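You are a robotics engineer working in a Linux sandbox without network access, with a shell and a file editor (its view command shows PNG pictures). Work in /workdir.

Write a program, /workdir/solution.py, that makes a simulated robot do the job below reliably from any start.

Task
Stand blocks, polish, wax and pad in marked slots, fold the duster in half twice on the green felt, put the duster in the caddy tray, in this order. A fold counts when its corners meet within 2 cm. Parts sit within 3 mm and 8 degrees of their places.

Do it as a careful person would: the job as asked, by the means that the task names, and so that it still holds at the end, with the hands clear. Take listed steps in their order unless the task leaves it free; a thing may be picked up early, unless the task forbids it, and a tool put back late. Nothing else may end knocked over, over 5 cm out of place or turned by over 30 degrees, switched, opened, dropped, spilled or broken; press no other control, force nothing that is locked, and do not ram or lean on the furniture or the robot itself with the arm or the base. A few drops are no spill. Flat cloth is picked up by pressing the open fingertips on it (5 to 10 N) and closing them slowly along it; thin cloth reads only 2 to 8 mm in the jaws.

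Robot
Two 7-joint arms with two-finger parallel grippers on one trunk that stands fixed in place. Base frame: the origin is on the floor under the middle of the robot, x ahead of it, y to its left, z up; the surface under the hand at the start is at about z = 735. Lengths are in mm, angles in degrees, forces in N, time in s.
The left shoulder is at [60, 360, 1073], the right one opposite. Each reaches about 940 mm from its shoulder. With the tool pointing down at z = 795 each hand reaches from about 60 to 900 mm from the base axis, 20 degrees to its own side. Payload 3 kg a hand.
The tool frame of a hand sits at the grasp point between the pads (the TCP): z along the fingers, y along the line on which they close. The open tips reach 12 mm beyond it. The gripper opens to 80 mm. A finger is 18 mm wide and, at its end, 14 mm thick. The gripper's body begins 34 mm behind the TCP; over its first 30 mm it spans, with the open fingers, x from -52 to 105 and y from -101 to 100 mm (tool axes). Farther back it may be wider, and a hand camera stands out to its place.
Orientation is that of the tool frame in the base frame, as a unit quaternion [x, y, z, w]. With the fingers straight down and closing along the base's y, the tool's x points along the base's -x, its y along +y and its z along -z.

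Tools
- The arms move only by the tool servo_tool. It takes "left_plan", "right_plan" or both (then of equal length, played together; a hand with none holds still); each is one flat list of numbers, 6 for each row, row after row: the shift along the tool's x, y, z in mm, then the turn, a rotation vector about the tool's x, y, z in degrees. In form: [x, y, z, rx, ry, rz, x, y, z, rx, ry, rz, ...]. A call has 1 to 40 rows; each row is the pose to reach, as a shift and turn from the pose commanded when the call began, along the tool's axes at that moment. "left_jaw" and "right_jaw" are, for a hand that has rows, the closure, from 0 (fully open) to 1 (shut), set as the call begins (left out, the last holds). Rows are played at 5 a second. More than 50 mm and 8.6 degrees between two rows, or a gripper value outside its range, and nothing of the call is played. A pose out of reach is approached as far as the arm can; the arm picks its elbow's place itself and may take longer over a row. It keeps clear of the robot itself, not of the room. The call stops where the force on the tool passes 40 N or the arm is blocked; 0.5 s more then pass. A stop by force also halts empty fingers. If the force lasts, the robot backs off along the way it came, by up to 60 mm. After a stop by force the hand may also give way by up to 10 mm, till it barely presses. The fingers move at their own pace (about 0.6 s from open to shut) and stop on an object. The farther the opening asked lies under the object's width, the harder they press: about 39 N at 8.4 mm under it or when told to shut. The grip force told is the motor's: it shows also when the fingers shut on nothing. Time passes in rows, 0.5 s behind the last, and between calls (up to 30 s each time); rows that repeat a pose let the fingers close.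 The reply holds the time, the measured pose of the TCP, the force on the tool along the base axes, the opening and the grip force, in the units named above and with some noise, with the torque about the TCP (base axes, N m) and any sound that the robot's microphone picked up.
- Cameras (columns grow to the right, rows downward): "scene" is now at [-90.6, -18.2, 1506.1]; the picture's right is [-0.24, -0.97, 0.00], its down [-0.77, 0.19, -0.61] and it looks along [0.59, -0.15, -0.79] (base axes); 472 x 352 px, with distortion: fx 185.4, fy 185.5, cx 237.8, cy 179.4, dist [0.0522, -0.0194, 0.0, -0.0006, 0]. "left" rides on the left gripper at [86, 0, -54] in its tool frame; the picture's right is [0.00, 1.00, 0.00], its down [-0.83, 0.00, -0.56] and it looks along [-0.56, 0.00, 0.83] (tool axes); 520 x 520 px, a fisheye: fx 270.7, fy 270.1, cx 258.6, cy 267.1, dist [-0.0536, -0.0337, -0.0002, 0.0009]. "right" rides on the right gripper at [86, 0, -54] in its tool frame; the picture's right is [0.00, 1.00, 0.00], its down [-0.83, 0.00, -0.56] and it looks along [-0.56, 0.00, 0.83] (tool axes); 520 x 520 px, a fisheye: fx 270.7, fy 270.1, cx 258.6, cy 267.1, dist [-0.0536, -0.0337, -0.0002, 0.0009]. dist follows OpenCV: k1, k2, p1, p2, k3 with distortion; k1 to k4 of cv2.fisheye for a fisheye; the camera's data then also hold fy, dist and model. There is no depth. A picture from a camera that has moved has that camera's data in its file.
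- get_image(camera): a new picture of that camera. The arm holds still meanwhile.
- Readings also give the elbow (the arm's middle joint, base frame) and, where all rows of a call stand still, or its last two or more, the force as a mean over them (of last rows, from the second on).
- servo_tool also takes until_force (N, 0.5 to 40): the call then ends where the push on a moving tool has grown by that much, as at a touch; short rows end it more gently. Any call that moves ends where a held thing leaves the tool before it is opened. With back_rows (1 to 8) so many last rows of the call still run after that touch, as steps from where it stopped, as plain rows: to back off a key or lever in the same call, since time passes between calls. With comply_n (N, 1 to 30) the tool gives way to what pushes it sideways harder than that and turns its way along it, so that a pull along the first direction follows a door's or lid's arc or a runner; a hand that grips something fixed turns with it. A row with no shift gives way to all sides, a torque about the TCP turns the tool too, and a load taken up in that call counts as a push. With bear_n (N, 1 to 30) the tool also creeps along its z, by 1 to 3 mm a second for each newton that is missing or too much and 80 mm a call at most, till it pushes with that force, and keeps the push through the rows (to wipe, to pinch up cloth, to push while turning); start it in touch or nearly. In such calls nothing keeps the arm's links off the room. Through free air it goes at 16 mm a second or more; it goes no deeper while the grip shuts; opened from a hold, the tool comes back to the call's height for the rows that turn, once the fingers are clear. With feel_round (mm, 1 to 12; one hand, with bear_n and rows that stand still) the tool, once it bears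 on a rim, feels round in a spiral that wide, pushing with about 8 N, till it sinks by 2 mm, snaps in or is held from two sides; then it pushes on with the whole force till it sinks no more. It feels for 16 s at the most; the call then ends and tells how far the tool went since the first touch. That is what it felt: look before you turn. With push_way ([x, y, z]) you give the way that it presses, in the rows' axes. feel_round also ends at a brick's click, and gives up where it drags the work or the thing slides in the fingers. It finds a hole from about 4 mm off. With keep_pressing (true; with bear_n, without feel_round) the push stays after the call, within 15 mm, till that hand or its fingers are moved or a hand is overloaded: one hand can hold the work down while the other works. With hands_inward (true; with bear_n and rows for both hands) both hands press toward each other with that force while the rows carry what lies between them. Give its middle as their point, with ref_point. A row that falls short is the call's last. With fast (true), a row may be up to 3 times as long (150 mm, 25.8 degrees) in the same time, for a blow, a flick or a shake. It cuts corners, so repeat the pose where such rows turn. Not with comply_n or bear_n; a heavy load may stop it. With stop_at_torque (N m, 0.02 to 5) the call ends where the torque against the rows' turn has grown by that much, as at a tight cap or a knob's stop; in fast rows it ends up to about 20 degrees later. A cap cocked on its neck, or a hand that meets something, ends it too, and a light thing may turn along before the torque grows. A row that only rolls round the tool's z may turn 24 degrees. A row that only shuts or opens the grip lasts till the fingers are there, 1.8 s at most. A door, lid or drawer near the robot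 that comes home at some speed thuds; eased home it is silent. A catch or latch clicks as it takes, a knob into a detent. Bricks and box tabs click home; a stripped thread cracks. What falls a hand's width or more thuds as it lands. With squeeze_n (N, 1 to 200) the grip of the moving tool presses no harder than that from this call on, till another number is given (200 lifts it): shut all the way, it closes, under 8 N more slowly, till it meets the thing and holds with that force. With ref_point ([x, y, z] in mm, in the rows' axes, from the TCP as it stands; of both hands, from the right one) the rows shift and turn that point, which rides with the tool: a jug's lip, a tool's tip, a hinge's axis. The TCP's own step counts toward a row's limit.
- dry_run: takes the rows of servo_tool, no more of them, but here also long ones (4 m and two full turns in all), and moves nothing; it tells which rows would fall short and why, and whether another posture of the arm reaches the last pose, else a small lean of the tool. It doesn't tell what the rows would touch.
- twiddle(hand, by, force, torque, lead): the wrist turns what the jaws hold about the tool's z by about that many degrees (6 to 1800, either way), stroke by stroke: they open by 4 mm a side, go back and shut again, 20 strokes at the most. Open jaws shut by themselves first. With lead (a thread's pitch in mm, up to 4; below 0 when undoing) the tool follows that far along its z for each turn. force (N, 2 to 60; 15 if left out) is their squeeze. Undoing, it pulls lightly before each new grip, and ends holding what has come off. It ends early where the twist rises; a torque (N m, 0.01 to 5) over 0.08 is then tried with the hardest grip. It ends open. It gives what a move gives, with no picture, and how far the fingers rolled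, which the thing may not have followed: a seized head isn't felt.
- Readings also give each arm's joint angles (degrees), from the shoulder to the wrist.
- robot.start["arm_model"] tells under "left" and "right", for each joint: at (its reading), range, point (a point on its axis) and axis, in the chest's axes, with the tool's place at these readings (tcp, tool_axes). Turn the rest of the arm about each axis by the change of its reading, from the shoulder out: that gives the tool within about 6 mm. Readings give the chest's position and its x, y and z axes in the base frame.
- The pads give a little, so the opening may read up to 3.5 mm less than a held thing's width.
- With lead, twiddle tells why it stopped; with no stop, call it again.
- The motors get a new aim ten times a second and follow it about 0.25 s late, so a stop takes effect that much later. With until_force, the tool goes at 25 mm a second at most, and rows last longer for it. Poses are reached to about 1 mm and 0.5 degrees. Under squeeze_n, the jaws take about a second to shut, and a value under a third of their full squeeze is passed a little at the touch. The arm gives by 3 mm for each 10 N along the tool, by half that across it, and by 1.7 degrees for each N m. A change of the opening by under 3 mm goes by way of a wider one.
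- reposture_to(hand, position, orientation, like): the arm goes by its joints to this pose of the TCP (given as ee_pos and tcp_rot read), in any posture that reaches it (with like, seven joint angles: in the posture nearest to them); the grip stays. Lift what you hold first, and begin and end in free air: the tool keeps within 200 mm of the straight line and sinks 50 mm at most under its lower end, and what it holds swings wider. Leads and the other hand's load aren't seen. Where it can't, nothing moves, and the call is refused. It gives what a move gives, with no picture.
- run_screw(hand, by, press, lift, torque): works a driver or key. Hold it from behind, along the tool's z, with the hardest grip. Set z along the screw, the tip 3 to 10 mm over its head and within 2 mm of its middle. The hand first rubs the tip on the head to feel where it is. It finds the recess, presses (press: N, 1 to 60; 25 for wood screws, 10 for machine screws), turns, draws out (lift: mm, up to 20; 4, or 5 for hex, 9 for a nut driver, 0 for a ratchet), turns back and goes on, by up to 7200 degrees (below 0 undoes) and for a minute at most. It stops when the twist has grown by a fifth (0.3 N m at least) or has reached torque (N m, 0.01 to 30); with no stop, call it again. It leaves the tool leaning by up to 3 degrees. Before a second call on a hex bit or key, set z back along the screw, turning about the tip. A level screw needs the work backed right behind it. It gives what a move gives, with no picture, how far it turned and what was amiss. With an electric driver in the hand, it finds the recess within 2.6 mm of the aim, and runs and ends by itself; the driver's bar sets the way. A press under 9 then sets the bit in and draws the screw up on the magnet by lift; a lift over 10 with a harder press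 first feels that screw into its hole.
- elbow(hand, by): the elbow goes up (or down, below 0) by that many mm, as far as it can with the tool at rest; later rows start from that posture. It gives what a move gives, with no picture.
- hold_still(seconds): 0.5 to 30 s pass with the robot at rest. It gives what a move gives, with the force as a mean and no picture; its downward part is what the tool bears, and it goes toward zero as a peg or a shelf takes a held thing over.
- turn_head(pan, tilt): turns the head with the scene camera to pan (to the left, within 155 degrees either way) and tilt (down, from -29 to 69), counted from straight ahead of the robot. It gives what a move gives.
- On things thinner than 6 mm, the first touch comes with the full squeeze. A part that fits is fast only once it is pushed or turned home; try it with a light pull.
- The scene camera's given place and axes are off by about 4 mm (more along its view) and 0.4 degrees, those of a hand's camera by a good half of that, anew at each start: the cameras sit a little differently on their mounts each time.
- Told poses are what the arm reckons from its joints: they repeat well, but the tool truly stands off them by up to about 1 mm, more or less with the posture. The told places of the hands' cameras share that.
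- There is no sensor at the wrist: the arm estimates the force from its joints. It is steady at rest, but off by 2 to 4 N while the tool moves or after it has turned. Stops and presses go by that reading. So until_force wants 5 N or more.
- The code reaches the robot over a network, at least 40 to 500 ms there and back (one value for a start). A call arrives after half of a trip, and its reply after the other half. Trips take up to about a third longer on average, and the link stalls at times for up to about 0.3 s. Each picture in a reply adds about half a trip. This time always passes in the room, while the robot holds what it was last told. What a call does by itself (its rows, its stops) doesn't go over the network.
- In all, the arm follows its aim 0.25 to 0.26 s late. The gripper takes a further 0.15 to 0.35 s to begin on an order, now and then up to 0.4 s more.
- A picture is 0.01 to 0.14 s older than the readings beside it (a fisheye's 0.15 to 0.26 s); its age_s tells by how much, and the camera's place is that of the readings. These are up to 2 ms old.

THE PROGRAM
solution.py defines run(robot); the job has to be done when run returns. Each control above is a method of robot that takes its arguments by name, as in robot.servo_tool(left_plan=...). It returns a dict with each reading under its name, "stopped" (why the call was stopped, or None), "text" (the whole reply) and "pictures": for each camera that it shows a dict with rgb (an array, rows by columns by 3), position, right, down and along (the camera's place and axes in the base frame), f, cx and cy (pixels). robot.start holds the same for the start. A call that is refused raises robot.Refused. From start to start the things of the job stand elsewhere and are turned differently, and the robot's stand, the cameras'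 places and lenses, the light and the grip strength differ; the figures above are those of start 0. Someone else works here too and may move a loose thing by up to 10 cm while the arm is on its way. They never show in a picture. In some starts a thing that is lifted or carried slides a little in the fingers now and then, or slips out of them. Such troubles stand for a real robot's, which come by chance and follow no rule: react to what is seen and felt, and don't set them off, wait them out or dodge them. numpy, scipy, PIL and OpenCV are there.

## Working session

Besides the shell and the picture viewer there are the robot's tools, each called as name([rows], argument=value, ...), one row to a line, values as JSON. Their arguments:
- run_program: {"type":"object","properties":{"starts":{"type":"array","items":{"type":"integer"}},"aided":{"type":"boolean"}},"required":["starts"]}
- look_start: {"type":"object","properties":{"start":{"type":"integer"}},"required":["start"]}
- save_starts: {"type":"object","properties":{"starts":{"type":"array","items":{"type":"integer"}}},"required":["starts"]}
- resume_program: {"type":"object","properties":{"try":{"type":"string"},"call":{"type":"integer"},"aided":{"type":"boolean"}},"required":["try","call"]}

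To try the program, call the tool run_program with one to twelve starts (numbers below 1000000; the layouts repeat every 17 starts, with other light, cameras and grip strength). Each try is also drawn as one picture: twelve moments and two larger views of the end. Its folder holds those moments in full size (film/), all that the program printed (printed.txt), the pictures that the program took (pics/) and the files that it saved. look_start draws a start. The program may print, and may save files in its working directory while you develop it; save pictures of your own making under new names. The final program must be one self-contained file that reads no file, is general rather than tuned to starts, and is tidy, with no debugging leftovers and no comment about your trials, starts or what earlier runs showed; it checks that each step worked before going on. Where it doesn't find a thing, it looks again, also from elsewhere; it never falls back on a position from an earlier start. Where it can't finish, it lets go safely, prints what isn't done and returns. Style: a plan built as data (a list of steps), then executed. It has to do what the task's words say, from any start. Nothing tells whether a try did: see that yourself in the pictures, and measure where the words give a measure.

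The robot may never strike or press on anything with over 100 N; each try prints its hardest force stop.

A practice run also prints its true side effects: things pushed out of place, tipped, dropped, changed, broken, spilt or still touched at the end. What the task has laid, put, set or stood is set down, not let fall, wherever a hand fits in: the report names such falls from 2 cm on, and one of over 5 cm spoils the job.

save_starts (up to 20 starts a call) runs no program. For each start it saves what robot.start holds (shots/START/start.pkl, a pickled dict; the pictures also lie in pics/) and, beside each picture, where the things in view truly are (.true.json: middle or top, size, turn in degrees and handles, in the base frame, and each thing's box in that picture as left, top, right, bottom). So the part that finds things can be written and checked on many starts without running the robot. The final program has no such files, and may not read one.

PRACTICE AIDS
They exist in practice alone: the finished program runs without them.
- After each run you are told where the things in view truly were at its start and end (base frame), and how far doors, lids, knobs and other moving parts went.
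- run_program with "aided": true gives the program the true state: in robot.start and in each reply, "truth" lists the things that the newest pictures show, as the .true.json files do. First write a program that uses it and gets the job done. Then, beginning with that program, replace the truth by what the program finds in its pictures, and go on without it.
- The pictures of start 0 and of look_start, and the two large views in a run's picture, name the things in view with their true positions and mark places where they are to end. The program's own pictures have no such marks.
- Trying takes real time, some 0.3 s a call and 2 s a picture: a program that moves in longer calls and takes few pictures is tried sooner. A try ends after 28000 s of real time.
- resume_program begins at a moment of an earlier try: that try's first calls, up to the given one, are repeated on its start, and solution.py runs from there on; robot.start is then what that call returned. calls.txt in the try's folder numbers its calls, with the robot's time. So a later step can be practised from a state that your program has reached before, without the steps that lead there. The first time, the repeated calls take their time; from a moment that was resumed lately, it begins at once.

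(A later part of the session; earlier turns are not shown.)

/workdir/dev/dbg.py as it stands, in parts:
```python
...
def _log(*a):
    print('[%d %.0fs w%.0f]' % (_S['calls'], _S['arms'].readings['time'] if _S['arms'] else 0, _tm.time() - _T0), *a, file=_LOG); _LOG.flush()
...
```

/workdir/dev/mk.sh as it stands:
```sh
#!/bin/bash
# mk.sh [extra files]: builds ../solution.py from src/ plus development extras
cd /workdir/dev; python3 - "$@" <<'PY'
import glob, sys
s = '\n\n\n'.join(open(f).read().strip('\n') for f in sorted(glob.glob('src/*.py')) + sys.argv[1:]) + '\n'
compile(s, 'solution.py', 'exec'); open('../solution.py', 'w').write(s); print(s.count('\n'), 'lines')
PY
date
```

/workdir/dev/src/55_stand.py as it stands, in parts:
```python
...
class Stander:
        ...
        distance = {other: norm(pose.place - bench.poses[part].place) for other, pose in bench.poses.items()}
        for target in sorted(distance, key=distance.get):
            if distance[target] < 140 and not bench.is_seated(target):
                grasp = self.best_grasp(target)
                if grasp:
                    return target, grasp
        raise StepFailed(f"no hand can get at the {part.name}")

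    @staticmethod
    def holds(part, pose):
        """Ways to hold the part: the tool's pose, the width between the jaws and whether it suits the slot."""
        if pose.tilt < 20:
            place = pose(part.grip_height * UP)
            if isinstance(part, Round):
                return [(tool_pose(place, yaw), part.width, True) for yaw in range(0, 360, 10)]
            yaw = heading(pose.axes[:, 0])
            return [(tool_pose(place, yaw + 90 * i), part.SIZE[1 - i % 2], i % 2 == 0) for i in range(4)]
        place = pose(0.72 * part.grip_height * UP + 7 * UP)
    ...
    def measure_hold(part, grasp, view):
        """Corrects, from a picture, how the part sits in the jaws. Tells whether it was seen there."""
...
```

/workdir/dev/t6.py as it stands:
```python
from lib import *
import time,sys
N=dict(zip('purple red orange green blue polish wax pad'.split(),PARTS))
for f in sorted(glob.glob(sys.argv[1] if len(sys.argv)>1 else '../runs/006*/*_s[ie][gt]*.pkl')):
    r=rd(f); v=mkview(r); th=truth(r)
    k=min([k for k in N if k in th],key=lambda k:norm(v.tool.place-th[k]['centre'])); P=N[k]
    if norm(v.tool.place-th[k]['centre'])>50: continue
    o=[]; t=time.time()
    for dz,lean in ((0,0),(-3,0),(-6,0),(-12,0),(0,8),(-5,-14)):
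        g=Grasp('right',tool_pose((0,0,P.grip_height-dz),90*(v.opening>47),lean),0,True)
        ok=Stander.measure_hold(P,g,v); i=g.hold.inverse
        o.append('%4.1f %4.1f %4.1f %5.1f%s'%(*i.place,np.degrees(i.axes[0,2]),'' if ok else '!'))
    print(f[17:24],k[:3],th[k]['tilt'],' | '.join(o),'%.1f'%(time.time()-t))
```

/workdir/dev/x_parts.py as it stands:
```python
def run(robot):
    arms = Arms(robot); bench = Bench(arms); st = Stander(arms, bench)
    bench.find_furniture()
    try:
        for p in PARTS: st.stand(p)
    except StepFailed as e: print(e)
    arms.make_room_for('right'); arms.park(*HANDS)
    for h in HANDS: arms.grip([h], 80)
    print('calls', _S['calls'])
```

run_program(starts=[1,2,3,4,5,6,7,8], aided=true)

```text
start 1: the program crashed; ended at 57 s after 22 calls; force stops 0; side effects: fk block240 is still touched; picture: runs/009_start1/film.png
truly, at the start (base frame, mm): purple sanding block middle [453.0, 259.0, 765.0], turned 79.0 degrees; red sanding block middle [464.0, 142.0, 765.0], turned 8.0 degrees; orange sanding block middle [413.0, -77.0, 767.0], turned -95.0 degrees; green sanding block middle [396.0, 45.0, 767.0], turned -146.0 degrees; blue sanding block middle [422.0, -21.0, 767.0], turned 113.0 degrees; polish bottle middle [375.0, 228.0, 782.0], turned 15.0 degrees; wax tin middle [539.0, 147.0, 762.0], turned 169.0 degrees; buffing pad middle [395.0, 139.0, 773.0], turned -69.0 degrees; duster middle [753.0, 128.0, 753.0], its own corners [[717.0, 229.0, 738.0], [801.0, 218.0, 747.0], [753.0, 29.0, 736.0], [654.0, 111.0, 736.0]], 25% lying open; green felt top [514.0, -106.0, 737.0], turned 90.0 degrees; caddy tray top [626.0, -436.0, 741.0], turned -90.0 degrees; finishing caddy middle [542.0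, -436.0, 752.0], turned -90.0 degrees
truly, at the end (base frame, mm): purple sanding block middle [392.0, -342.0, 825.0], turned 90.0 degrees; red sanding block middle [464.0, 142.0, 765.0], turned 8.0 degrees; orange sanding block middle [413.0, -77.0, 767.0], turned -95.0 degrees; green sanding block middle [396.0, 45.0, 767.0], turned -146.0 degrees; blue sanding block middle [422.0, -21.0, 767.0], turned 113.0 degrees; polish bottle middle [375.0, 228.0, 782.0], turned 15.0 degrees; wax tin middle [539.0, 147.0, 762.0], turned 169.0 degrees; buffing pad middle [395.0, 139.0, 773.0], turned -69.0 degrees; duster middle [753.0, 128.0, 753.0], its own corners [[717.0, 229.0, 738.0], [801.0, 218.0, 747.0], [753.0, 29.0, 736.0], [654.0, 111.0, 736.0]], 25% lying open; green felt top [514.0, -106.0, 737.0], turned 90.0 degrees; caddy tray top [626.0, -436.0, 741.0], turned -90.0 degrees; finishing caddy middle [542.0, -436.0, 752.0], turned -90.0 degrees
Traceback (most recent call last):
  File "solution.py", line 1334, in run
    for p in PARTS: st.stand(p)
                    ~~~~~~~~^^^
  File "solution.py", line 1315, in g
    r = f(self, *a, **k)
  File "solution.py", line 1053, in stand
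    self.insert(part, grasp)
    ~~~~~~~~~~~^^^^^^^^^^^^^
  File "solution.py", line 1199, in insert
    if self.sight(part, grasp) or self.sight_from_higher(part, grasp):
       ~~~~~~~~~~^^^^^^^^^^^^^
  File "solution.py", line 1190, in sight
    return (self.measure_hold(part, grasp, view)
            ~~~~~~~~~~~~~~~~~^^^^^^^^^^^^^^^^^^^
  File "solution.py", line 1315, in g
    r = f(self, *a, **k)
TypeError: Stander.measure_hold() takes 3 positional arguments but 4 were given

start 2: the program crashed; ended at 49 s after 22 calls; force stops 0; side effects: fk block240 is still touched; picture: runs/009_start2/film.png
truly, at the start (base frame, mm): purple sanding block middle [501.0, -39.0, 767.0], turned -116.0 degrees; red sanding block middle [495.0, 107.0, 765.0], turned 143.0 degrees; orange sanding block middle [694.0, -54.0, 767.0], turned -133.0 degrees; green sanding block middle [432.0, 131.0, 765.0], turned -3.0 degrees; blue sanding block middle [377.0, 137.0, 765.0], turned -162.0 degrees; polish bottle middle [534.0, 186.0, 782.0], turned -176.0 degrees; wax tin middle [466.0, 273.0, 762.0], turned -158.0 degrees; buffing pad middle [555.0, 26.0, 775.0], turned -104.0 degrees; duster middle [803.0, 161.0, 752.0], its own corners [[732.0, 242.0, 736.0], [822.0, 262.0, 744.0], [817.0, 65.0, 736.0], [710.0, 168.0, 741.0]], 28% lying open; green felt top [564.0, -106.0, 737.0], turned 90.0 degrees; caddy tray top [676.0, -436.0, 741.0], turned -90.0 degrees; finishing caddy middle [592.0, -436.0, 752.0], turned -90.0 degrees
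truly, at the end (base frame, mm): purple sanding block middle [443.0, -344.0, 825.0], turned -90.0 degrees; red sanding block middle [495.0, 107.0, 765.0], turned 143.0 degrees; orange sanding block middle [694.0, -54.0, 767.0], turned -133.0 degrees; green sanding block middle [432.0, 131.0, 765.0], turned -3.0 degrees; blue sanding block middle [377.0, 137.0, 765.0], turned -162.0 degrees; polish bottle middle [534.0, 186.0, 782.0], turned -176.0 degrees; wax tin middle [466.0, 273.0, 762.0], turned -158.0 degrees; buffing pad middle [555.0, 26.0, 775.0], turned -104.0 degrees; duster middle [803.0, 161.0, 752.0], its own corners [[732.0, 242.0, 736.0], [822.0, 262.0, 744.0], [817.0, 65.0, 736.0], [710.0, 168.0, 741.0]], 28% lying open; green felt top [564.0, -106.0, 737.0], turned 90.0 degrees; caddy tray top [676.0, -436.0, 741.0], turned -90.0 degrees; finishing caddy middle [592.0, -436.0, 752.0], turned -90.0 degrees
Traceback (most recent call last):
  File "solution.py", line 1334, in run
    for p in PARTS: st.stand(p)
                    ~~~~~~~~^^^
  File "solution.py", line 1315, in g
    r = f(self, *a, **k)
  File "solution.py", line 1053, in stand
    self.insert(part, grasp)
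    ~~~~~~~~~~~^^^^^^^^^^^^^
  File "solution.py", line 1199, in insert
    if self.sight(part, grasp) or self.sight_from_higher(part, grasp):
       ~~~~~~~~~~^^^^^^^^^^^^^
  File "solution.py", line 1190, in sight
    return (self.measure_hold(part, grasp, view)
            ~~~~~~~~~~~~~~~~~^^^^^^^^^^^^^^^^^^^
  File "solution.py", line 1315, in g
    r = f(self, *a, **k)
TypeError: Stander.measure_hold() takes 3 positional arguments but 4 were given

start 3: the program crashed; ended at 54 s after 22 calls; force stops 0; side effects: fk block240 is still touched; picture: runs/009_start3/film.png
truly, at the start (base frame, mm): purple sanding block middle [643.0, -58.0, 767.0], turned 175.0 degrees; red sanding block middle [353.0, 168.0, 765.0], turned 54.0 degrees; orange sanding block middle [430.0, 109.0, 765.0], turned 38.0 degrees; green sanding block middle [441.0, 188.0, 765.0], turned -105.0 degrees; blue sanding block middle [364.0, 78.0, 765.0], turned 165.0 degrees; polish bottle middle [544.0, 196.0, 782.0], turned 39.0 degrees; wax tin middle [499.0, 101.0, 762.0], turned 86.0 degrees; buffing pad middle [536.0, -92.0, 775.0], turned 122.0 degrees; duster middle [754.0, 56.0, 752.0], its own corners [[688.0, 139.0, 739.0], [772.0, 150.0, 736.0], [756.0, -31.0, 736.0], [670.0, 10.0, 738.0]], 26% lying open; green felt top [514.0, -156.0, 737.0], turned 90.0 degrees; caddy tray top [626.0, -486.0, 741.0], turned -90.0 degrees; finishing caddy middle [542.0, -486.0, 752.0], turned -90.0 degrees; door lever middle [922.0, 412.0, 1021.0], turned to -0.0 degrees (shut 0.0, open 40.0)
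truly, at the end (base frame, mm): purple sanding block middle [392.0, -392.0, 823.0], turned 90.0 degrees; red sanding block middle [353.0, 168.0, 765.0], turned 54.0 degrees; orange sanding block middle [430.0, 109.0, 765.0], turned 38.0 degrees; green sanding block middle [441.0, 188.0, 765.0], turned -105.0 degrees; blue sanding block middle [364.0, 78.0, 765.0], turned 165.0 degrees; polish bottle middle [544.0, 196.0, 782.0], turned 39.0 degrees; wax tin middle [499.0, 101.0, 762.0], turned 86.0 degrees; buffing pad middle [536.0, -92.0, 775.0], turned 122.0 degrees; duster middle [754.0, 56.0, 752.0], its own corners [[688.0, 139.0, 739.0], [772.0, 150.0, 736.0], [756.0, -31.0, 736.0], [670.0, 10.0, 738.0]], 26% lying open; green felt top [514.0, -156.0, 737.0], turned 90.0 degrees; caddy tray top [626.0, -486.0, 741.0], turned -90.0 degrees; finishing caddy middle [542.0, -486.0, 752.0], turned -90.0 degrees
truly, parts that move: door lever turns from 0 (shut) to 40 (open) degrees: -0 at the start, -0 to -0 on the way, -0 at the end
Traceback (most recent call last):
  File "solution.py", line 1334, in run
    for p in PARTS: st.stand(p)
                    ~~~~~~~~^^^
  File "solution.py", line 1315, in g
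    r = f(self, *a, **k)
  File "solution.py", line 1053, in stand
    self.insert(part, grasp)
    ~~~~~~~~~~~^^^^^^^^^^^^^
  File "solution.py", line 1199, in insert
    if self.sight(part, grasp) or self.sight_from_higher(part, grasp):
       ~~~~~~~~~~^^^^^^^^^^^^^
  File "solution.py", line 1190, in sight
    return (self.measure_hold(part, grasp, view)
            ~~~~~~~~~~~~~~~~~^^^^^^^^^^^^^^^^^^^
  File "solution.py", line 1315, in g
    r = f(self, *a, **k)
TypeError: Stander.measure_hold() takes 3 positional arguments but 4 were given

start 4: the program crashed; ended at 77 s after 35 calls; force stops 0; side effects: fk block240 is still touched; picture: runs/009_start4/film.png
truly, at the start (base frame, mm): purple sanding block middle [336.0, 137.0, 765.0], turned 4.0 degrees; red sanding block middle [459.0, 110.0, 765.0], turned 147.0 degrees; orange sanding block middle [533.0, 113.0, 765.0], turned 74.0 degrees; green sanding block middle [307.0, 223.0, 765.0], turned -150.0 degrees; blue sanding block middle [397.0, 117.0, 765.0], turned 22.0 degrees; polish bottle middle [421.0, 239.0, 782.0], turned 91.0 degrees; wax tin middle [535.0, 171.0, 762.0], turned -102.0 degrees; buffing pad middle [352.0, 28.0, 775.0], turned 10.0 degrees; duster middle [670.0, 109.0, 751.0], its own corners [[597.0, 180.0, 740.0], [685.0, 197.0, 736.0], [668.0, 49.0, 736.0], [594.0, 55.0, 738.0]], 24% lying open; green felt top [464.0, -106.0, 737.0], turned 90.0 degrees; caddy tray top [576.0, -436.0, 741.0], turned -90.0 degrees; door lever middle [872.0, 462.0, 1021.0], turned to -0.0 degrees (shut 0.0, open 40.0); finishing caddy middle [492.0, -436.0, 752.0], turned -90.0 degrees
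truly, at the end (base frame, mm): purple sanding block middle [343.0, -341.0, 825.0], turned -89.0 degrees; red sanding block middle [459.0, 110.0, 765.0], turned 147.0 degrees; orange sanding block middle [533.0, 113.0, 765.0], turned 74.0 degrees; green sanding block middle [307.0, 223.0, 765.0], turned -150.0 degrees; blue sanding block middle [397.0, 117.0, 765.0], turned 22.0 degrees; polish bottle middle [421.0, 239.0, 782.0], turned 91.0 degrees; wax tin middle [535.0, 171.0, 762.0], turned -102.0 degrees; buffing pad middle [352.0, 28.0, 775.0], turned 10.0 degrees; duster middle [670.0, 109.0, 751.0], its own corners [[597.0, 180.0, 740.0], [685.0, 197.0, 736.0], [668.0, 49.0, 736.0], [594.0, 55.0, 738.0]], 24% lying open; green felt top [464.0, -106.0, 737.0], turned 90.0 degrees; caddy tray top [576.0, -436.0, 741.0], turned -90.0 degrees; finishing caddy middle [492.0, -436.0, 752.0], turned -90.0 degrees
truly, parts that move: door lever turns from 0 (shut) to 40 (open) degrees: -0 at the start, -0 to -0 on the way, -0 at the end
Traceback (most recent call last):
  File "solution.py", line 1334, in run
    for p in PARTS: st.stand(p)
                    ~~~~~~~~^^^
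  File "solution.py", line 1315, in g
    r = f(self, *a, **k)
  File "solution.py", line 1053, in stand
    self.insert(part, grasp)
    ~~~~~~~~~~~^^^^^^^^^^^^^
  File "solution.py", line 1199, in insert
    if self.sight(part, grasp) or self.sight_from_higher(part, grasp):
       ~~~~~~~~~~^^^^^^^^^^^^^
  File "solution.py", line 1190, in sight
    return (self.measure_hold(part, grasp, view)
            ~~~~~~~~~~~~~~~~~^^^^^^^^^^^^^^^^^^^
  File "solution.py", line 1315, in g
    r = f(self, *a, **k)
TypeError: Stander.measure_hold() takes 3 positional arguments but 4 were given

start 5: the program crashed; ended at 55 s after 22 calls; force stops 0; side effects: fk block240 is still touched; picture: runs/009_start5/film.png
truly, at the start (base frame, mm): purple sanding block middle [350.0, 288.0, 765.0], turned 142.0 degrees; red sanding block middle [363.0, 6.0, 767.0], turned -132.0 degrees; orange sanding block middle [386.0, 96.0, 767.0], turned -68.0 degrees; green sanding block middle [445.0, 261.0, 765.0], turned -101.0 degrees; blue sanding block middle [362.0, 212.0, 765.0], turned -18.0 degrees; polish bottle middle [569.0, 281.0, 782.0], turned -148.0 degrees; wax tin middle [550.0, 202.0, 762.0], turned 34.0 degrees; buffing pad middle [416.0, 202.0, 773.0], turned -87.0 degrees; duster middle [731.0, 172.0, 750.0], its own corners [[668.0, 201.0, 736.0], [706.0, 272.0, 741.0], [779.0, 92.0, 736.0], [670.0, 134.0, 736.0]], 26% lying open; green felt top [514.0, -56.0, 737.0], turned 90.0 degrees; caddy tray top [626.0, -386.0, 741.0], turned -90.0 degrees; finishing caddy middle [542.0, -386.0, 752.0], turned -90.0 degrees
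truly, at the end (base frame, mm): purple sanding block middle [390.0, -292.0, 824.0], turned 90.0 degrees; red sanding block middle [363.0, 6.0, 767.0], turned -132.0 degrees; orange sanding block middle [386.0, 96.0, 767.0], turned -68.0 degrees; green sanding block middle [445.0, 261.0, 765.0], turned -101.0 degrees; blue sanding block middle [362.0, 212.0, 765.0], turned -18.0 degrees; polish bottle middle [569.0, 281.0, 782.0], turned -148.0 degrees; wax tin middle [550.0, 202.0, 762.0], turned 34.0 degrees; buffing pad middle [416.0, 202.0, 773.0], turned -87.0 degrees; duster middle [731.0, 172.0, 750.0], its own corners [[668.0, 201.0, 736.0], [706.0, 272.0, 741.0], [779.0, 92.0, 736.0], [670.0, 134.0, 736.0]], 26% lying open; green felt top [514.0, -56.0, 737.0], turned 90.0 degrees; caddy tray top [626.0, -386.0, 741.0], turned -90.0 degrees; finishing caddy middle [542.0, -386.0, 752.0], turned -90.0 degrees
Traceback (most recent call last):
  File "solution.py", line 1334, in run
    for p in PARTS: st.stand(p)
                    ~~~~~~~~^^^
  File "solution.py", line 1315, in g
    r = f(self, *a, **k)
  File "solution.py", line 1053, in stand
    self.insert(part, grasp)
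    ~~~~~~~~~~~^^^^^^^^^^^^^
  File "solution.py", line 1199, in insert
    if self.sight(part, grasp) or self.sight_from_higher(part, grasp):
       ~~~~~~~~~~^^^^^^^^^^^^^
  File "solution.py", line 1190, in sight
    return (self.measure_hold(part, grasp, view)
            ~~~~~~~~~~~~~~~~~^^^^^^^^^^^^^^^^^^^
  File "solution.py", line 1315, in g
    r = f(self, *a, **k)
TypeError: Stander.measure_hold() takes 3 positional arguments but 4 were given

start 6: the program crashed; ended at 49 s after 22 calls; force stops 0; side effects: fk block240 is still touched; picture: runs/009_start6/film.png
truly, at the start (base frame, mm): purple sanding block middle [469.0, 210.0, 765.0], turned -27.0 degrees; red sanding block middle [333.0, 209.0, 765.0], turned -158.0 degrees; orange sanding block middle [507.0, 52.0, 767.0], turned 106.0 degrees; green sanding block middle [577.0, 293.0, 765.0], turned 170.0 degrees; blue sanding block middle [464.0, -14.0, 767.0], turned -150.0 degrees; polish bottle middle [513.0, 300.0, 782.0], turned -78.0 degrees; wax tin middle [579.0, 198.0, 762.0], turned -159.0 degrees; buffing pad middle [408.0, 298.0, 773.0], turned 161.0 degrees; duster middle [750.0, 211.0, 751.0], its own corners [[669.0, 294.0, 736.0], [746.0, 308.0, 741.0], [794.0, 108.0, 736.0], [662.0, 193.0, 741.0]], 26% lying open; green felt top [514.0, -56.0, 737.0], turned 90.0 degrees; caddy tray top [626.0, -386.0, 741.0], turned -90.0 degrees; finishing caddy middle [542.0, -386.0, 752.0], turned -90.0 degrees
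truly, at the end (base frame, mm): purple sanding block middle [392.0, -292.0, 826.0], turned -90.0 degrees; red sanding block middle [333.0, 209.0, 765.0], turned -158.0 degrees; orange sanding block middle [507.0, 52.0, 767.0], turned 106.0 degrees; green sanding block middle [577.0, 293.0, 765.0], turned 170.0 degrees; blue sanding block middle [464.0, -14.0, 767.0], turned -150.0 degrees; polish bottle middle [513.0, 300.0, 782.0], turned -78.0 degrees; wax tin middle [579.0, 198.0, 762.0], turned -159.0 degrees; buffing pad middle [408.0, 298.0, 773.0], turned 161.0 degrees; duster middle [750.0, 211.0, 751.0], its own corners [[669.0, 294.0, 736.0], [746.0, 308.0, 741.0], [794.0, 108.0, 736.0], [662.0, 193.0, 741.0]], 26% lying open; green felt top [514.0, -56.0, 737.0], turned 90.0 degrees; caddy tray top [626.0, -386.0, 741.0], turned -90.0 degrees; finishing caddy middle [542.0, -386.0, 752.0], turned -90.0 degrees
Traceback (most recent call last):
  File "solution.py", line 1334, in run
    for p in PARTS: st.stand(p)
                    ~~~~~~~~^^^
  File "solution.py", line 1315, in g
    r = f(self, *a, **k)
  File "solution.py", line 1053, in stand
    self.insert(part, grasp)
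    ~~~~~~~~~~~^^^^^^^^^^^^^
  File "solution.py", line 1199, in insert
    if self.sight(part, grasp) or self.sight_from_higher(part, grasp):
       ~~~~~~~~~~^^^^^^^^^^^^^
  File "solution.py", line 1190, in sight
    return (self.measure_hold(part, grasp, view)
            ~~~~~~~~~~~~~~~~~^^^^^^^^^^^^^^^^^^^
  File "solution.py", line 1315, in g
    r = f(self, *a, **k)
TypeError: Stander.measure_hold() takes 3 positional arguments but 4 were given

start 7: the program crashed; ended at 48 s after 22 calls; force stops 0; side effects: fk block240 is still touched; picture: runs/009_start7/film.png
truly, at the start (base frame, mm): purple sanding block middle [439.0, 8.0, 767.0], turned 112.0 degrees; red sanding block middle [387.0, 312.0, 765.0], turned -84.0 degrees; orange sanding block middle [431.0, 191.0, 765.0], turned 70.0 degrees; green sanding block middle [613.0, 90.0, 767.0], turned 9.0 degrees; blue sanding block middle [402.0, 254.0, 765.0], turned 56.0 degrees; polish bottle middle [507.0, 222.0, 782.0], turned -86.0 degrees; wax tin middle [485.0, 295.0, 762.0], turned -162.0 degrees; buffing pad middle [403.0, 74.0, 775.0], turned 58.0 degrees; duster middle [738.0, 213.0, 750.0], its own corners [[668.0, 256.0, 736.0], [725.0, 310.0, 736.0], [766.0, 134.0, 736.0], [676.0, 130.0, 736.0]], 25% lying open; green felt top [514.0, -56.0, 737.0], turned 90.0 degrees; caddy tray top [626.0, -386.0, 741.0], turned -90.0 degrees; finishing caddy middle [542.0, -386.0, 752.0], turned -90.0 degrees
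truly, at the end (base frame, mm): purple sanding block middle [393.0, -293.0, 824.0], turned 90.0 degrees; red sanding block middle [387.0, 312.0, 765.0], turned -84.0 degrees; orange sanding block middle [431.0, 191.0, 765.0], turned 70.0 degrees; green sanding block middle [613.0, 90.0, 767.0], turned 9.0 degrees; blue sanding block middle [402.0, 254.0, 765.0], turned 56.0 degrees; polish bottle middle [507.0, 222.0, 782.0], turned -86.0 degrees; wax tin middle [485.0, 295.0, 762.0], turned -162.0 degrees; buffing pad middle [403.0, 74.0, 775.0], turned 58.0 degrees; duster middle [738.0, 213.0, 750.0], its own corners [[668.0, 256.0, 736.0], [725.0, 310.0, 736.0], [766.0, 134.0, 736.0], [676.0, 130.0, 736.0]], 25% lying open; green felt top [514.0, -56.0, 737.0], turned 90.0 degrees; caddy tray top [626.0, -386.0, 741.0], turned -90.0 degrees; finishing caddy middle [542.0, -386.0, 752.0], turned -90.0 degrees
Traceback (most recent call last):
  File "solution.py", line 1334, in run
    for p in PARTS: st.stand(p)
                    ~~~~~~~~^^^
  File "solution.py", line 1315, in g
    r = f(self, *a, **k)
  File "solution.py", line 1053, in stand
    self.insert(part, grasp)
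    ~~~~~~~~~~~^^^^^^^^^^^^^
  File "solution.py", line 1199, in insert
    if self.sight(part, grasp) or self.sight_from_higher(part, grasp):
       ~~~~~~~~~~^^^^^^^^^^^^^
  File "solution.py", line 1190, in sight
    return (self.measure_hold(part, grasp, view)
            ~~~~~~~~~~~~~~~~~^^^^^^^^^^^^^^^^^^^
  File "solution.py", line 1315, in g
    r = f(self, *a, **k)
TypeError: Stander.measure_hold() takes 3 positional arguments but 4 were given

start 8: the program crashed; ended at 48 s after 22 calls; force stops 0; side effects: fk block240 is still touched; picture: runs/009_start8/film.png
truly, at the start (base frame, mm): purple sanding block middle [515.0, 131.0, 765.0], turned 112.0 degrees; red sanding block middle [372.0, 80.0, 765.0], turned 175.0 degrees; orange sanding block middle [437.0, 70.0, 765.0], turned -103.0 degrees; green sanding block middle [461.0, -35.0, 767.0], turned 120.0 degrees; blue sanding block middle [668.0, -35.0, 767.0], turned -112.0 degrees; polish bottle middle [662.0, 186.0, 782.0], turned -52.0 degrees; wax tin middle [626.0, 94.0, 762.0], turned 32.0 degrees; buffing pad middle [567.0, -64.0, 775.0], turned 69.0 degrees; duster middle [772.0, 54.0, 752.0], its own corners [[701.0, 139.0, 745.0], [786.0, 149.0, 736.0], [788.0, -40.0, 736.0], [682.0, 38.0, 736.0]], 26% lying open; green felt top [564.0, -156.0, 737.0], turned 90.0 degrees; caddy tray top [676.0, -486.0, 741.0], turned -90.0 degrees; finishing caddy middle [592.0, -486.0, 752.0], turned -90.0 degrees
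truly, at the end (base frame, mm): purple sanding block middle [443.0, -393.0, 826.0], turned 90.0 degrees; red sanding block middle [372.0, 80.0, 765.0], turned 175.0 degrees; orange sanding block middle [437.0, 70.0, 765.0], turned -103.0 degrees; green sanding block middle [461.0, -35.0, 767.0], turned 120.0 degrees; blue sanding block middle [668.0, -35.0, 767.0], turned -112.0 degrees; polish bottle middle [662.0, 186.0, 782.0], turned -52.0 degrees; wax tin middle [626.0, 94.0, 762.0], turned 32.0 degrees; buffing pad middle [567.0, -64.0, 775.0], turned 69.0 degrees; duster middle [772.0, 54.0, 752.0], its own corners [[701.0, 139.0, 745.0], [786.0, 149.0, 736.0], [788.0, -40.0, 736.0], [682.0, 38.0, 736.0]], 26% lying open; green felt top [564.0, -156.0, 737.0], turned 90.0 degrees; caddy tray top [676.0, -486.0, 741.0], turned -90.0 degrees; finishing caddy middle [592.0, -486.0, 752.0], turned -90.0 degrees
Traceback (most recent call last):
  File "solution.py", line 1334, in run
    for p in PARTS: st.stand(p)
                    ~~~~~~~~^^^
  File "solution.py", line 1315, in g
    r = f(self, *a, **k)
  File "solution.py", line 1053, in stand
    self.insert(part, grasp)
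    ~~~~~~~~~~~^^^^^^^^^^^^^
  File "solution.py", line 1199, in insert
    if self.sight(part, grasp) or self.sight_from_higher(part, grasp):
       ~~~~~~~~~~^^^^^^^^^^^^^
  File "solution.py", line 1190, in sight
    return (self.measure_hold(part, grasp, view)
            ~~~~~~~~~~~~~~~~~^^^^^^^^^^^^^^^^^^^
  File "solution.py", line 1315, in g
    r = f(self, *a, **k)
TypeError: Stander.measure_hold() takes 3 positional arguments but 4 were given
```

```bash
cd /workdir/dev; rm -rf ../runs/009*; python3 - <<'E'
p='src/55_stand.py'; s=open(p).read()
s=s.replace("    @staticmethod\n    def measure_hold(part, grasp, view):","    def measure_hold(self, part, grasp, view):")
open(p,'w').write(s)
E
sed -i 's/Stander.measure_hold(P/Stander.measure_hold(None,P/' t6.py
cat > tail.py <<'E'
_run = run
def run(robot):
    import traceback
    try: _run(robot)
    except Exception as e:
        _log(traceback.format_exc()); print('CRASH', repr(e)[:200], traceback.extract_tb(e.__traceback__)[-1][1:3])
E
sed -i "s/+ sys.argv\[1:\])/+ sys.argv[1:] + (['tail.py'] if sys.argv[1:] else []))/" mk.sh; ./mk.sh dbg.py x_parts.py; tail -7 ../solution.py
```

```text
1345 lines
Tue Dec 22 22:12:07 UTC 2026

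_run = run
def run(robot):
    import traceback
    try: _run(robot)
    except Exception as e:
        _log(traceback.format_exc()); print('CRASH', repr(e)[:200], traceback.extract_tb(e.__traceback__)[-1][1:3])
```

run_program(starts=[1,4,8,16], aided=true)

```text
start 1: the program ran to its end; ended at 418 s after 209 calls; force stops 0; side effects: none; picture: runs/010_start1/film.png
truly, at the start (base frame, mm): purple sanding block middle [453.0, 259.0, 765.0], turned 79.0 degrees; red sanding block middle [464.0, 142.0, 765.0], turned 8.0 degrees; orange sanding block middle [413.0, -77.0, 767.0], turned -95.0 degrees; green sanding block middle [396.0, 45.0, 767.0], turned -146.0 degrees; blue sanding block middle [422.0, -21.0, 767.0], turned 113.0 degrees; polish bottle middle [375.0, 228.0, 782.0], turned 15.0 degrees; wax tin middle [539.0, 147.0, 762.0], turned 169.0 degrees; buffing pad middle [395.0, 139.0, 773.0], turned -69.0 degrees; duster middle [753.0, 128.0, 753.0], its own corners [[717.0, 229.0, 738.0], [801.0, 218.0, 747.0], [753.0, 29.0, 736.0], [654.0, 111.0, 736.0]], 25% lying open; green felt top [514.0, -106.0, 737.0], turned 90.0 degrees; caddy tray top [626.0, -436.0, 741.0], turned -90.0 degrees; finishing caddy middle [542.0, -436.0, 752.0], turned -90.0 degrees
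truly, at the end (base frame, mm): purple sanding block middle [392.0, -342.0, 773.0], turned 90.0 degrees; red sanding block middle [392.0, -389.0, 773.0], turned -90.0 degrees; orange sanding block middle [392.0, -436.0, 773.0], turned -90.0 degrees; green sanding block middle [392.0, -483.0, 773.0], turned -90.0 degrees; blue sanding block middle [392.0, -530.0, 773.0], turned 90.0 degrees; polish bottle middle [471.0, -358.0, 790.0], turned 12.0 degrees; wax tin middle [471.0, -436.0, 770.0], turned 169.0 degrees; buffing pad middle [472.0, -514.0, 781.0], turned -77.0 degrees; duster middle [753.0, 128.0, 753.0], its own corners [[717.0, 229.0, 738.0], [801.0, 218.0, 747.0], [753.0, 29.0, 736.0], [654.0, 111.0, 736.0]], 25% lying open; green felt top [514.0, -106.0, 737.0], turned 90.0 degrees; caddy tray top [626.0, -436.0, 741.0], turned -90.0 degrees; finishing caddy middle [542.0, -436.0, 752.0], turned -90.0 degrees; blue work t-shirt middle [479.0, -848.0, 785.0], its own corners (two of the hem, then the upper outer ends) [[436.0, -947.0, 741.0], [455.0, -915.0, 740.0], [519.0, -945.0, 769.0], [505.0, -945.0, 743.0]], the middle of its top edge [501.0, -790.0, 818.0], 12% lying open; washing basket middle [485.0, -845.0, 777.0], turned -180.0 degrees
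calls 209

start 4: the program ran to its end; ended at 314 s after 147 calls; force stops 0; side effects: none; picture: runs/010_start4/film.png
truly, at the start (base frame, mm): purple sanding block middle [336.0, 137.0, 765.0], turned 4.0 degrees; red sanding block middle [459.0, 110.0, 765.0], turned 147.0 degrees; orange sanding block middle [533.0, 113.0, 765.0], turned 74.0 degrees; green sanding block middle [307.0, 223.0, 765.0], turned -150.0 degrees; blue sanding block middle [397.0, 117.0, 765.0], turned 22.0 degrees; polish bottle middle [421.0, 239.0, 782.0], turned 91.0 degrees; wax tin middle [535.0, 171.0, 762.0], turned -102.0 degrees; buffing pad middle [352.0, 28.0, 775.0], turned 10.0 degrees; duster middle [670.0, 109.0, 751.0], its own corners [[597.0, 180.0, 740.0], [685.0, 197.0, 736.0], [668.0, 49.0, 736.0], [594.0, 55.0, 738.0]], 24% lying open; green felt top [464.0, -106.0, 737.0], turned 90.0 degrees; caddy tray top [576.0, -436.0, 741.0], turned -90.0 degrees; door lever middle [872.0, 462.0, 1021.0], turned to -0.0 degrees (shut 0.0, open 40.0); finishing caddy middle [492.0, -436.0, 752.0], turned -90.0 degrees
truly, at the end (base frame, mm): purple sanding block middle [397.0, -4.0, 747.0], turned 173.0 degrees; red sanding block middle [459.0, 110.0, 765.0], turned 147.0 degrees; orange sanding block middle [533.0, 113.0, 765.0], turned 74.0 degrees; green sanding block middle [307.0, 223.0, 765.0], turned -150.0 degrees; blue sanding block middle [494.0, -3.0, 767.0], turned 27.0 degrees; polish bottle middle [421.0, 239.0, 782.0], turned 91.0 degrees; wax tin middle [535.0, 171.0, 762.0], turned -102.0 degrees; buffing pad middle [403.0, -164.0, 775.0], turned 9.0 degrees; duster middle [670.0, 109.0, 751.0], its own corners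 [[597.0, 180.0, 740.0], [685.0, 197.0, 736.0], [668.0, 49.0, 736.0], [594.0, 55.0, 738.0]], 24% lying open; green felt top [464.0, -106.0, 737.0], turned 90.0 degrees; caddy tray top [576.0, -436.0, 741.0], turned -90.0 degrees; finishing caddy middle [492.0, -436.0, 752.0], turned -90.0 degrees; blue work t-shirt middle [429.0, -848.0, 785.0], its own corners (two of the hem, then the upper outer ends) [[386.0, -947.0, 741.0], [405.0, -915.0, 740.0], [469.0, -945.0, 769.0], [455.0, -945.0, 743.0]], the middle of its top edge [451.0, -790.0, 818.0], 12% lying open; washing basket middle [435.0, -845.0, 777.0], turned -180.0 degrees
truly, parts that move: door lever turns from 0 (shut) to 40 (open) degrees: -0 at the start, -0 to -0 on the way, -0 at the end
the purple block would not go into its slot
calls 147

start 8: the program ran to its end; ended at 285 s after 145 calls; force stops 0; side effects: none; picture: runs/010_start8/film.png
truly, at the start (base frame, mm): purple sanding block middle [515.0, 131.0, 765.0], turned 112.0 degrees; red sanding block middle [372.0, 80.0, 765.0], turned 175.0 degrees; orange sanding block middle [437.0, 70.0, 765.0], turned -103.0 degrees; green sanding block middle [461.0, -35.0, 767.0], turned 120.0 degrees; blue sanding block middle [668.0, -35.0, 767.0], turned -112.0 degrees; polish bottle middle [662.0, 186.0, 782.0], turned -52.0 degrees; wax tin middle [626.0, 94.0, 762.0], turned 32.0 degrees; buffing pad middle [567.0, -64.0, 775.0], turned 69.0 degrees; duster middle [772.0, 54.0, 752.0], its own corners [[701.0, 139.0, 745.0], [786.0, 149.0, 736.0], [788.0, -40.0, 736.0], [682.0, 38.0, 736.0]], 26% lying open; green felt top [564.0, -156.0, 737.0], turned 90.0 degrees; caddy tray top [676.0, -486.0, 741.0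], turned -90.0 degrees; finishing caddy middle [592.0, -486.0, 752.0], turned -90.0 degrees
truly, at the end (base frame, mm): purple sanding block middle [443.0, -391.0, 773.0], turned 90.0 degrees; red sanding block middle [448.0, -95.0, 747.0], turned -179.0 degrees; orange sanding block middle [437.0, 70.0, 765.0], turned -103.0 degrees; green sanding block middle [531.0, -205.0, 767.0], turned 120.0 degrees; blue sanding block middle [668.0, -35.0, 767.0], turned -112.0 degrees; polish bottle middle [662.0, 186.0, 782.0], turned -52.0 degrees; wax tin middle [626.0, 94.0, 762.0], turned 32.0 degrees; buffing pad middle [567.0, -64.0, 775.0], turned 69.0 degrees; duster middle [772.0, 54.0, 752.0], its own corners [[701.0, 139.0, 745.0], [786.0, 149.0, 736.0], [788.0, -40.0, 736.0], [682.0, 38.0, 736.0]], 26% lying open; green felt top [564.0, -156.0, 737.0], turned 90.0 degrees; caddy tray top [676.0, -486.0, 741.0], turned -90.0 degrees; finishing caddy middle [592.0, -486.0, 752.0], turned -90.0 degrees; blue work t-shirt middle [529.0, -899.0, 785.0], its own corners (two of the hem, then the upper outer ends) [[486.0, -997.0, 741.0], [505.0, -965.0, 740.0], [569.0, -995.0, 769.0], [554.0, -995.0, 743.0]], the middle of its top edge [551.0, -840.0, 818.0], 12% lying open; washing basket middle [535.0, -895.0, 777.0], turned 180.0 degrees
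the red block would not go into its slot
calls 145

start 16: the program ran to its end; ended at 374 s after 228 calls; force stops 0; side effects: none; picture: runs/010_start16/film.png
truly, at the start (base frame, mm): purple sanding block middle [543.0, 188.0, 765.0], turned -133.0 degrees; red sanding block middle [478.0, 225.0, 765.0], turned 26.0 degrees; orange sanding block middle [540.0, 264.0, 765.0], turned 124.0 degrees; green sanding block middle [402.0, 210.0, 765.0], turned 124.0 degrees; blue sanding block middle [736.0, 34.0, 767.0], turned -165.0 degrees; polish bottle middle [397.0, 295.0, 782.0], turned 162.0 degrees; wax tin middle [606.0, 271.0, 762.0], turned -95.0 degrees; buffing pad middle [468.0, 30.0, 775.0], turned -79.0 degrees; duster middle [809.0, 203.0, 751.0], its own corners [[741.0, 285.0, 736.0], [826.0, 294.0, 739.0], [827.0, 120.0, 736.0], [710.0, 168.0, 737.0]], 27% lying open; green felt top [564.0, -56.0, 737.0], turned 90.0 degrees; caddy tray top [676.0, -386.0, 741.0], turned -90.0 degrees; finishing caddy middle [592.0, -386.0, 752.0], turned -90.0 degrees
truly, at the end (base frame, mm): purple sanding block middle [442.0, -292.0, 773.0], turned -90.0 degrees; red sanding block middle [441.0, -339.0, 773.0], turned -90.0 degrees; orange sanding block middle [441.0, -385.0, 773.0], turned 90.0 degrees; green sanding block middle [442.0, -433.0, 773.0], turned 90.0 degrees; blue sanding block middle [443.0, -480.0, 773.0], turned -90.0 degrees; polish bottle middle [520.0, -308.0, 790.0], turned 162.0 degrees; wax tin middle [521.0, -387.0, 770.0], turned -109.0 degrees; buffing pad middle [521.0, -464.0, 781.0], turned -80.0 degrees; duster middle [809.0, 203.0, 751.0], its own corners [[741.0, 285.0, 736.0], [826.0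, 294.0, 739.0], [827.0, 120.0, 736.0], [710.0, 168.0, 737.0]], 27% lying open; green felt top [564.0, -56.0, 737.0], turned 90.0 degrees; caddy tray top [676.0, -386.0, 741.0], turned -90.0 degrees; finishing caddy middle [592.0, -386.0, 752.0], turned -90.0 degrees; blue work t-shirt middle [529.0, -798.0, 785.0], its own corners (two of the hem, then the upper outer ends) [[486.0, -897.0, 741.0], [505.0, -865.0, 740.0], [569.0, -895.0, 769.0], [555.0, -895.0, 743.0]], the middle of its top edge [551.0, -740.0, 818.0], 12% lying open; washing basket middle [535.0, -795.0, 777.0], turned -180.0 degrees
calls 228
```

```bash
cd /workdir; grep -v "search\|track_caddy\|recheck" runs/010_start4/log.txt | cut -c1-210 | head -24; echo; grep -v "search\|track_caddy\|recheck" runs/010_start8/log.txt | cut -c1-210 | sed -n 8,30p; for s in 1 16; do grep "try_slot\|set_aside" runs/010_start$s/log.txt | cut -c1-130; done
```

```text
[7 15s w26] measure_caddy () -> True (P([ 464. -104.  737.] [0. 0. 0.]), P([ 492.6 -434.7  769. ] [0.  0.  0.1]), [ 0.5  0.5 -0.1 -0.1 -0.1 -0.1])
[14 27s w58] survey () -> None 
[21 44s w80] pick (purple block, G(left w50 False foot [-1.2 -0.4 47.7] up [2.1 0.3])) -> True TRUE [336.0, 137.0, 765.0] yaw 4.0 tilt 0
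[22 48s w88]    stop: stopped in row 16 (left hand): the held thing left the tool ['heard: thud', 'stopped in row 16 (left hand): the held thing left the tool; the commanded pose is now the measured one'] (arra
[22 48s w88] carry (G(left w50 False foot [-1.2 -0.4 47.7] up [2.1 0.3]), P([464.5 -43.9 784.7] [  -0.5 -177.9   -0.5])) -> False 
[22 48s w88] set_aside (purple block, G(left w50 False foot [-1.2 -0.4 47.7] up [2.1 0.3])) -> None TRUE [397.0, -4.0, 747.0] yaw 173.0 tilt 90
[30 60s w102] survey () -> None 
[36 75s w115] pick (pad, G(right w40 True foot [ 0.5 -0.2 46.1] up [-0.3  0.2])) -> True TRUE [340.0, 34.0, 775.0] yaw 9.0 tilt 0
[37 79s w122] carry (G(right w40 True foot [ 0.5 -0.2 46.1] up [-0.3  0.2]), P([ 404.  -163.8  783.1] [-127.5  127.     0.6])) -> True 
[39 82s w127]    stop: stopped in row 8 (right hand): touch [] (array([ 403.4, -162.7,  783.5]), 38.6)
[41 85s w131] set_aside (pad, G(right w40 True foot [ 0.5 -0.2 46.1] up [-0.3  0.2])) -> None TRUE [403.0, -164.0, 775.0] yaw 9.0 tilt 0
[47 95s w142] pick (blue block, G(right w20 True foot [-1.2  0.1 48.4] up [1.  0.2])) -> True TRUE [397.0, 118.0, 765.0] yaw 22.0 tilt 0
[48 100s w148]    stop: stopped in row 17 (right hand): the held thing left the tool ['heard: thud', 'stopped in row 17 (right hand): the held thing left the tool; the commanded pose is now the measured one'] (
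[48 100s w148] carry (G(right w20 True foot [-1.2  0.1 48.4] up [1.  0.2]), P([554.4 -74.2 785.5] [155.3 -89.7   1.2])) -> False 
[48 100s w148] set_aside (blue block, G(right w20 True foot [-1.2  0.1 48.4] up [1.  0.2])) -> None TRUE [494.0, -3.0, 767.0] yaw 27.0 tilt 0
[57 116s w170] survey () -> None 
[63 133s w186]    stop: stopped in row 4 (left hand): touch [] (array([411.6,  -7. , 771.5]), 63.6)
[64 134s w187] pick (purple block, G(left w50 False foot [ 33.9  -0.  -25. ] up [-39.8  -0. ])) -> False TRUE [397.0, -4.0, 747.0] yaw 173.0 tilt 90
[66 139s w191] unwind (left) -> None [-3.0, -22.5, 3.0, 149.4, 1.5, 53.1, -1.0]
[73 150s w206] survey () -> None 
[79 166s w219]    stop: stopped in row 4 (left hand): touch [] (array([411.9,  -6.2, 771.8]), 63.6)
[80 168s w220] pick (purple block, G(left w50 False foot [ 33.9   0.  -25. ] up [-39.8  -0. ])) -> False TRUE [397.0, -4.0, 747.0] yaw 173.0 tilt 90
[82 173s w225] unwind (left) -> None [-2.8, -22.6, 2.7, 149.4, 1.6, 53.0, -1.5]
[89 184s w240] survey () -> None 

[31 57s w107] try_slot (purple block, G(right w20 True foot [ 0.5 -0.8 48.2] up [-1.6 -0.1]), (0, 0)) -> True TRUE [442.0, -392.0, 774.0] yaw 90.0 tilt 1
[36 62s w114] check_seated (purple block, V) -> None P([ 442.6 -393.6  742.4] [-0.   0.  -0.4]) TRUE [443.0, -391.0, 773.0] yaw 90.0 tilt 0
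[36 62s w114] stand (purple block) -> None TRUE [443.0, -391.0, 773.0] yaw 90.0 tilt 0
[42 74s w124] pick (red block, G(left w50 False foot [-1.5 -0.2 47.6] up [1.2 0.1])) -> True TRUE [372.0, 79.0, 765.0] yaw 175.0 tilt 0
[43 78s w130]    stop: stopped in row 17 (left hand): the held thing left the tool ['stopped in row 17 (left hand): the held thing left the tool; the commanded pose is now the measured one'] (array([ 435.1, -15
[43 78s w130] carry (G(left w50 False foot [-1.5 -0.2 47.6] up [1.2 0.1]), P([ 443.5 -185.8  784.6] [   0.  -178.8   -0.1])) -> False 
[43 78s w130] set_aside (red block, G(left w50 False foot [-1.5 -0.2 47.6] up [1.2 0.1])) -> None TRUE [371.0, -58.0, 746.0] yaw 0.0 tilt 95
[51 89s w146] survey () -> None 
[58 107s w165] pick (red block, G(left w50 False foot [ 34.1  -0.1 -24.6] up [-40.4  -0.2])) -> True TRUE [370.0, -60.0, 746.0] yaw -2.0 tilt 94
[59 111s w172]    stop:  ["left hand out of reach, approached as far as the arm can: row 10 (row 10: the arm would meet the robot's body; short by 11.0 mm and 7.0 degrees)"] (array([394.3, -91.9, 860.8]), 49.7)
[59 111s w172] carry (G(left w50 False foot [ 34.1  -0.1 -24.6] up [-40.4  -0.2]), P([ 437.1 -185.8  778.4] [-0.2 44.8 -0.1])) -> True 
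[60 112s w174]    stop:  ["left hand out of reach, approached as far as the arm can: row 1 (row 1: the arm would meet the robot's body; short by 13.0 mm and 7.0 degrees)"] (array([394.4, -91.5, 860.7]), 49.7)
[61 113s w176]    stop:  ["left hand out of reach, approached as far as the arm can: row 2 (row 2: the arm would meet the robot's body; short by 6.0 mm and 3.0 degrees)"] (array([394.4, -91.5, 860.7]), 49.7)
[62 114s w179]    stop:  ["left hand out of reach, approached as far as the arm can: row 2 (row 2: the arm would meet the robot's body; short by 6.0 mm and 3.0 degrees)"] (array([394.4, -91.5, 860.7]), 49.7)
[63 115s w180]    stop:  ['heard: thud'] (array([394.4, -91.5, 860.7]), 63.7)
[64 116s w181] set_aside (red block, G(left w50 False foot [ 34.1  -0.1 -24.6] up [-40.4  -0.2])) -> None TRUE [433.0, -92.0, 747.0] yaw -47.0 tilt 90
[65 118s w183]    stop:  ["left hand out of reach, approached as far as the arm can: row 6 (row 6: the arm would meet the robot's body; short by 9.0 mm and 1.0 degrees)"] (array([404. , 151.4, 922.2]), 63.7)
[67 124s w188] unwind (left) -> None [-2.8, -22.5, 2.7, 149.4, 1.5, 53.2, -1.2]
[70 129s w193] pick (red block, G(right w20 True foot [ 0.  0. 48.] up [0. 0.])) -> False TRUE [433.0, -92.0, 747.0] yaw -47.0 tilt 90
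[76 139s w202] pick (green block, G(right w20 True foot [-1.2 -0.3 47.6] up [0.7 0.4])) -> True TRUE [462.0, -36.0, 767.0] yaw 120.0 tilt 1
[77 143s w209] carry (G(right w20 True foot [-1.2 -0.3 47.6] up [0.7 0.4]), P([ 533.5 -216.3  784.6] [  46.3 -173.1   -0.3])) -> False 
[77 143s w209] set_aside (green block, G(right w20 True foot [-1.2 -0.3 47.6] up [0.7 0.4])) -> None TRUE [531.0, -205.0, 767.0] yaw 120.0 tilt 0
[78 144s w210]    stop: stopped in row 1 (right hand): the held thing left the tool ['stopped in row 1 (right hand): the held thing left the tool; the commanded pose is now the measured one'] (array([ 533.2, -2
[31 69s w114] try_slot (purple block, G(right w20 True foot [-0.4 -0.  48. ] up [-1.   0.3]), (0, 0)) -> True TRUE [391.0, -342.0,
[49 105s w162] try_slot (red block, G(right w20 True foot [ 0.8 -0.2 48.8] up [-0.6  0. ]), (0, 0)) -> True TRUE [392.0, -389.0, 7
[65 136s w199] set_aside (orange block, G(right w50 False foot [-0.4 -0.4 47.5] up [0.3 0. ])) -> None TRUE [417.0, -163.0, 767.0]
[82 168s w240] try_slot (orange block, G(right w20 True foot [ 0.1  0.2 48.4] up [-1.  -0.6]), (0, 0)) -> True TRUE [392.0, -436.0
[104 209s w286] try_slot (green block, G(right w20 True foot [ 1.3 -0.  47.7] up [-2.   0.1]), (0, 0)) -> True TRUE [391.0, -483.0
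[122 244s w327] try_slot (blue block, G(right w20 True foot [ 0.   0.2 48.2] up [-1.4 -0.3]), (0, 0)) -> True TRUE [392.0, -530.0,
[144 287s w378] try_slot (polish, G(right w36 True foot [ 0.6  0.9 64. ] up [0.2 0.1]), (0, 0)) -> True TRUE [471.0, -358.0, 790.0
[164 328s w428] try_slot (wax, G(right w44 True foot [-0.4  0.7 43.7] up [-0.2  0.3]), (0, 0)) -> True TRUE [471.0, -436.0, 770.0]
[201 404s w538] try_slot (pad, G(right w40 True foot [ 0.5  1.5 46.2] up [ 0.1 -0.6]), (0, 0)) -> True TRUE [472.0, -514.0, 781.0]
[28 50s w101] try_slot (purple block, G(right w20 True foot [-1.7  0.  47.5] up [0.2 0.1]), (0, 0)) -> True TRUE [442.0, -292.0, 7
[47 81s w142] try_slot (red block, G(right w20 True foot [-2.4  0.1 47.5] up [ 0.7 -0. ]), (0, 0)) -> True TRUE [442.0, -339.0, 77
[63 106s w174] set_aside (orange block, G(left w20 False foot [-1.7  0.3 48.1] up [ 1.4 -0. ])) -> None TRUE [594.0, 64.0, 767.0] 
[80 134s w213] try_slot (orange block, G(right w20 True foot [-0.3 -0.3 47.7] up [-0.  -0.1]), (0, 0)) -> True TRUE [441.0, -385.0
[102 168s w257] try_slot (green block, G(right w20 True foot [-0.5 -0.2 48.3] up [-1.7  0.1]), (0, 0)) -> True TRUE [441.0, -433.0
[118 194s w283] set_aside (blue block, G(left w50 False foot [-1.  -0.7 48.5] up [0.4 0.3])) -> None TRUE [682.0, 34.0, 767.0] yaw
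[132 221s w316] try_slot (blue block, G(right w20 True foot [ 1.8 -0.2 48.7] up [-1.6  0.5]), (0, 0)) -> True TRUE [442.0, -480.0,
[151 251s w353] try_slot (polish, G(right w36 True foot [-0.2 -0.4 64.8] up [-0.2  0.2]), (0, 0)) -> True TRUE [521.0, -308.0, 790
[167 275s w379] set_aside (wax, G(left w44 False foot [-0.1 -0.  44.6] up [0.1 0. ])) -> None TRUE [594.0, 64.0, 764.0] yaw -95.0 
[200 334s w446] try_slot (wax, G(right w44 True foot [-1.2 -0.1 43. ] up [ 0.3 -0.2]), (0, 0)) -> True TRUE [521.0, -387.0, 770.0]
[220 364s w494] try_slot (pad, G(right w40 True foot [-1.7 -1.4 45.9] up [0.3 1.1]), (0, 0)) -> True TRUE [521.0, -464.0, 781.0] y
```

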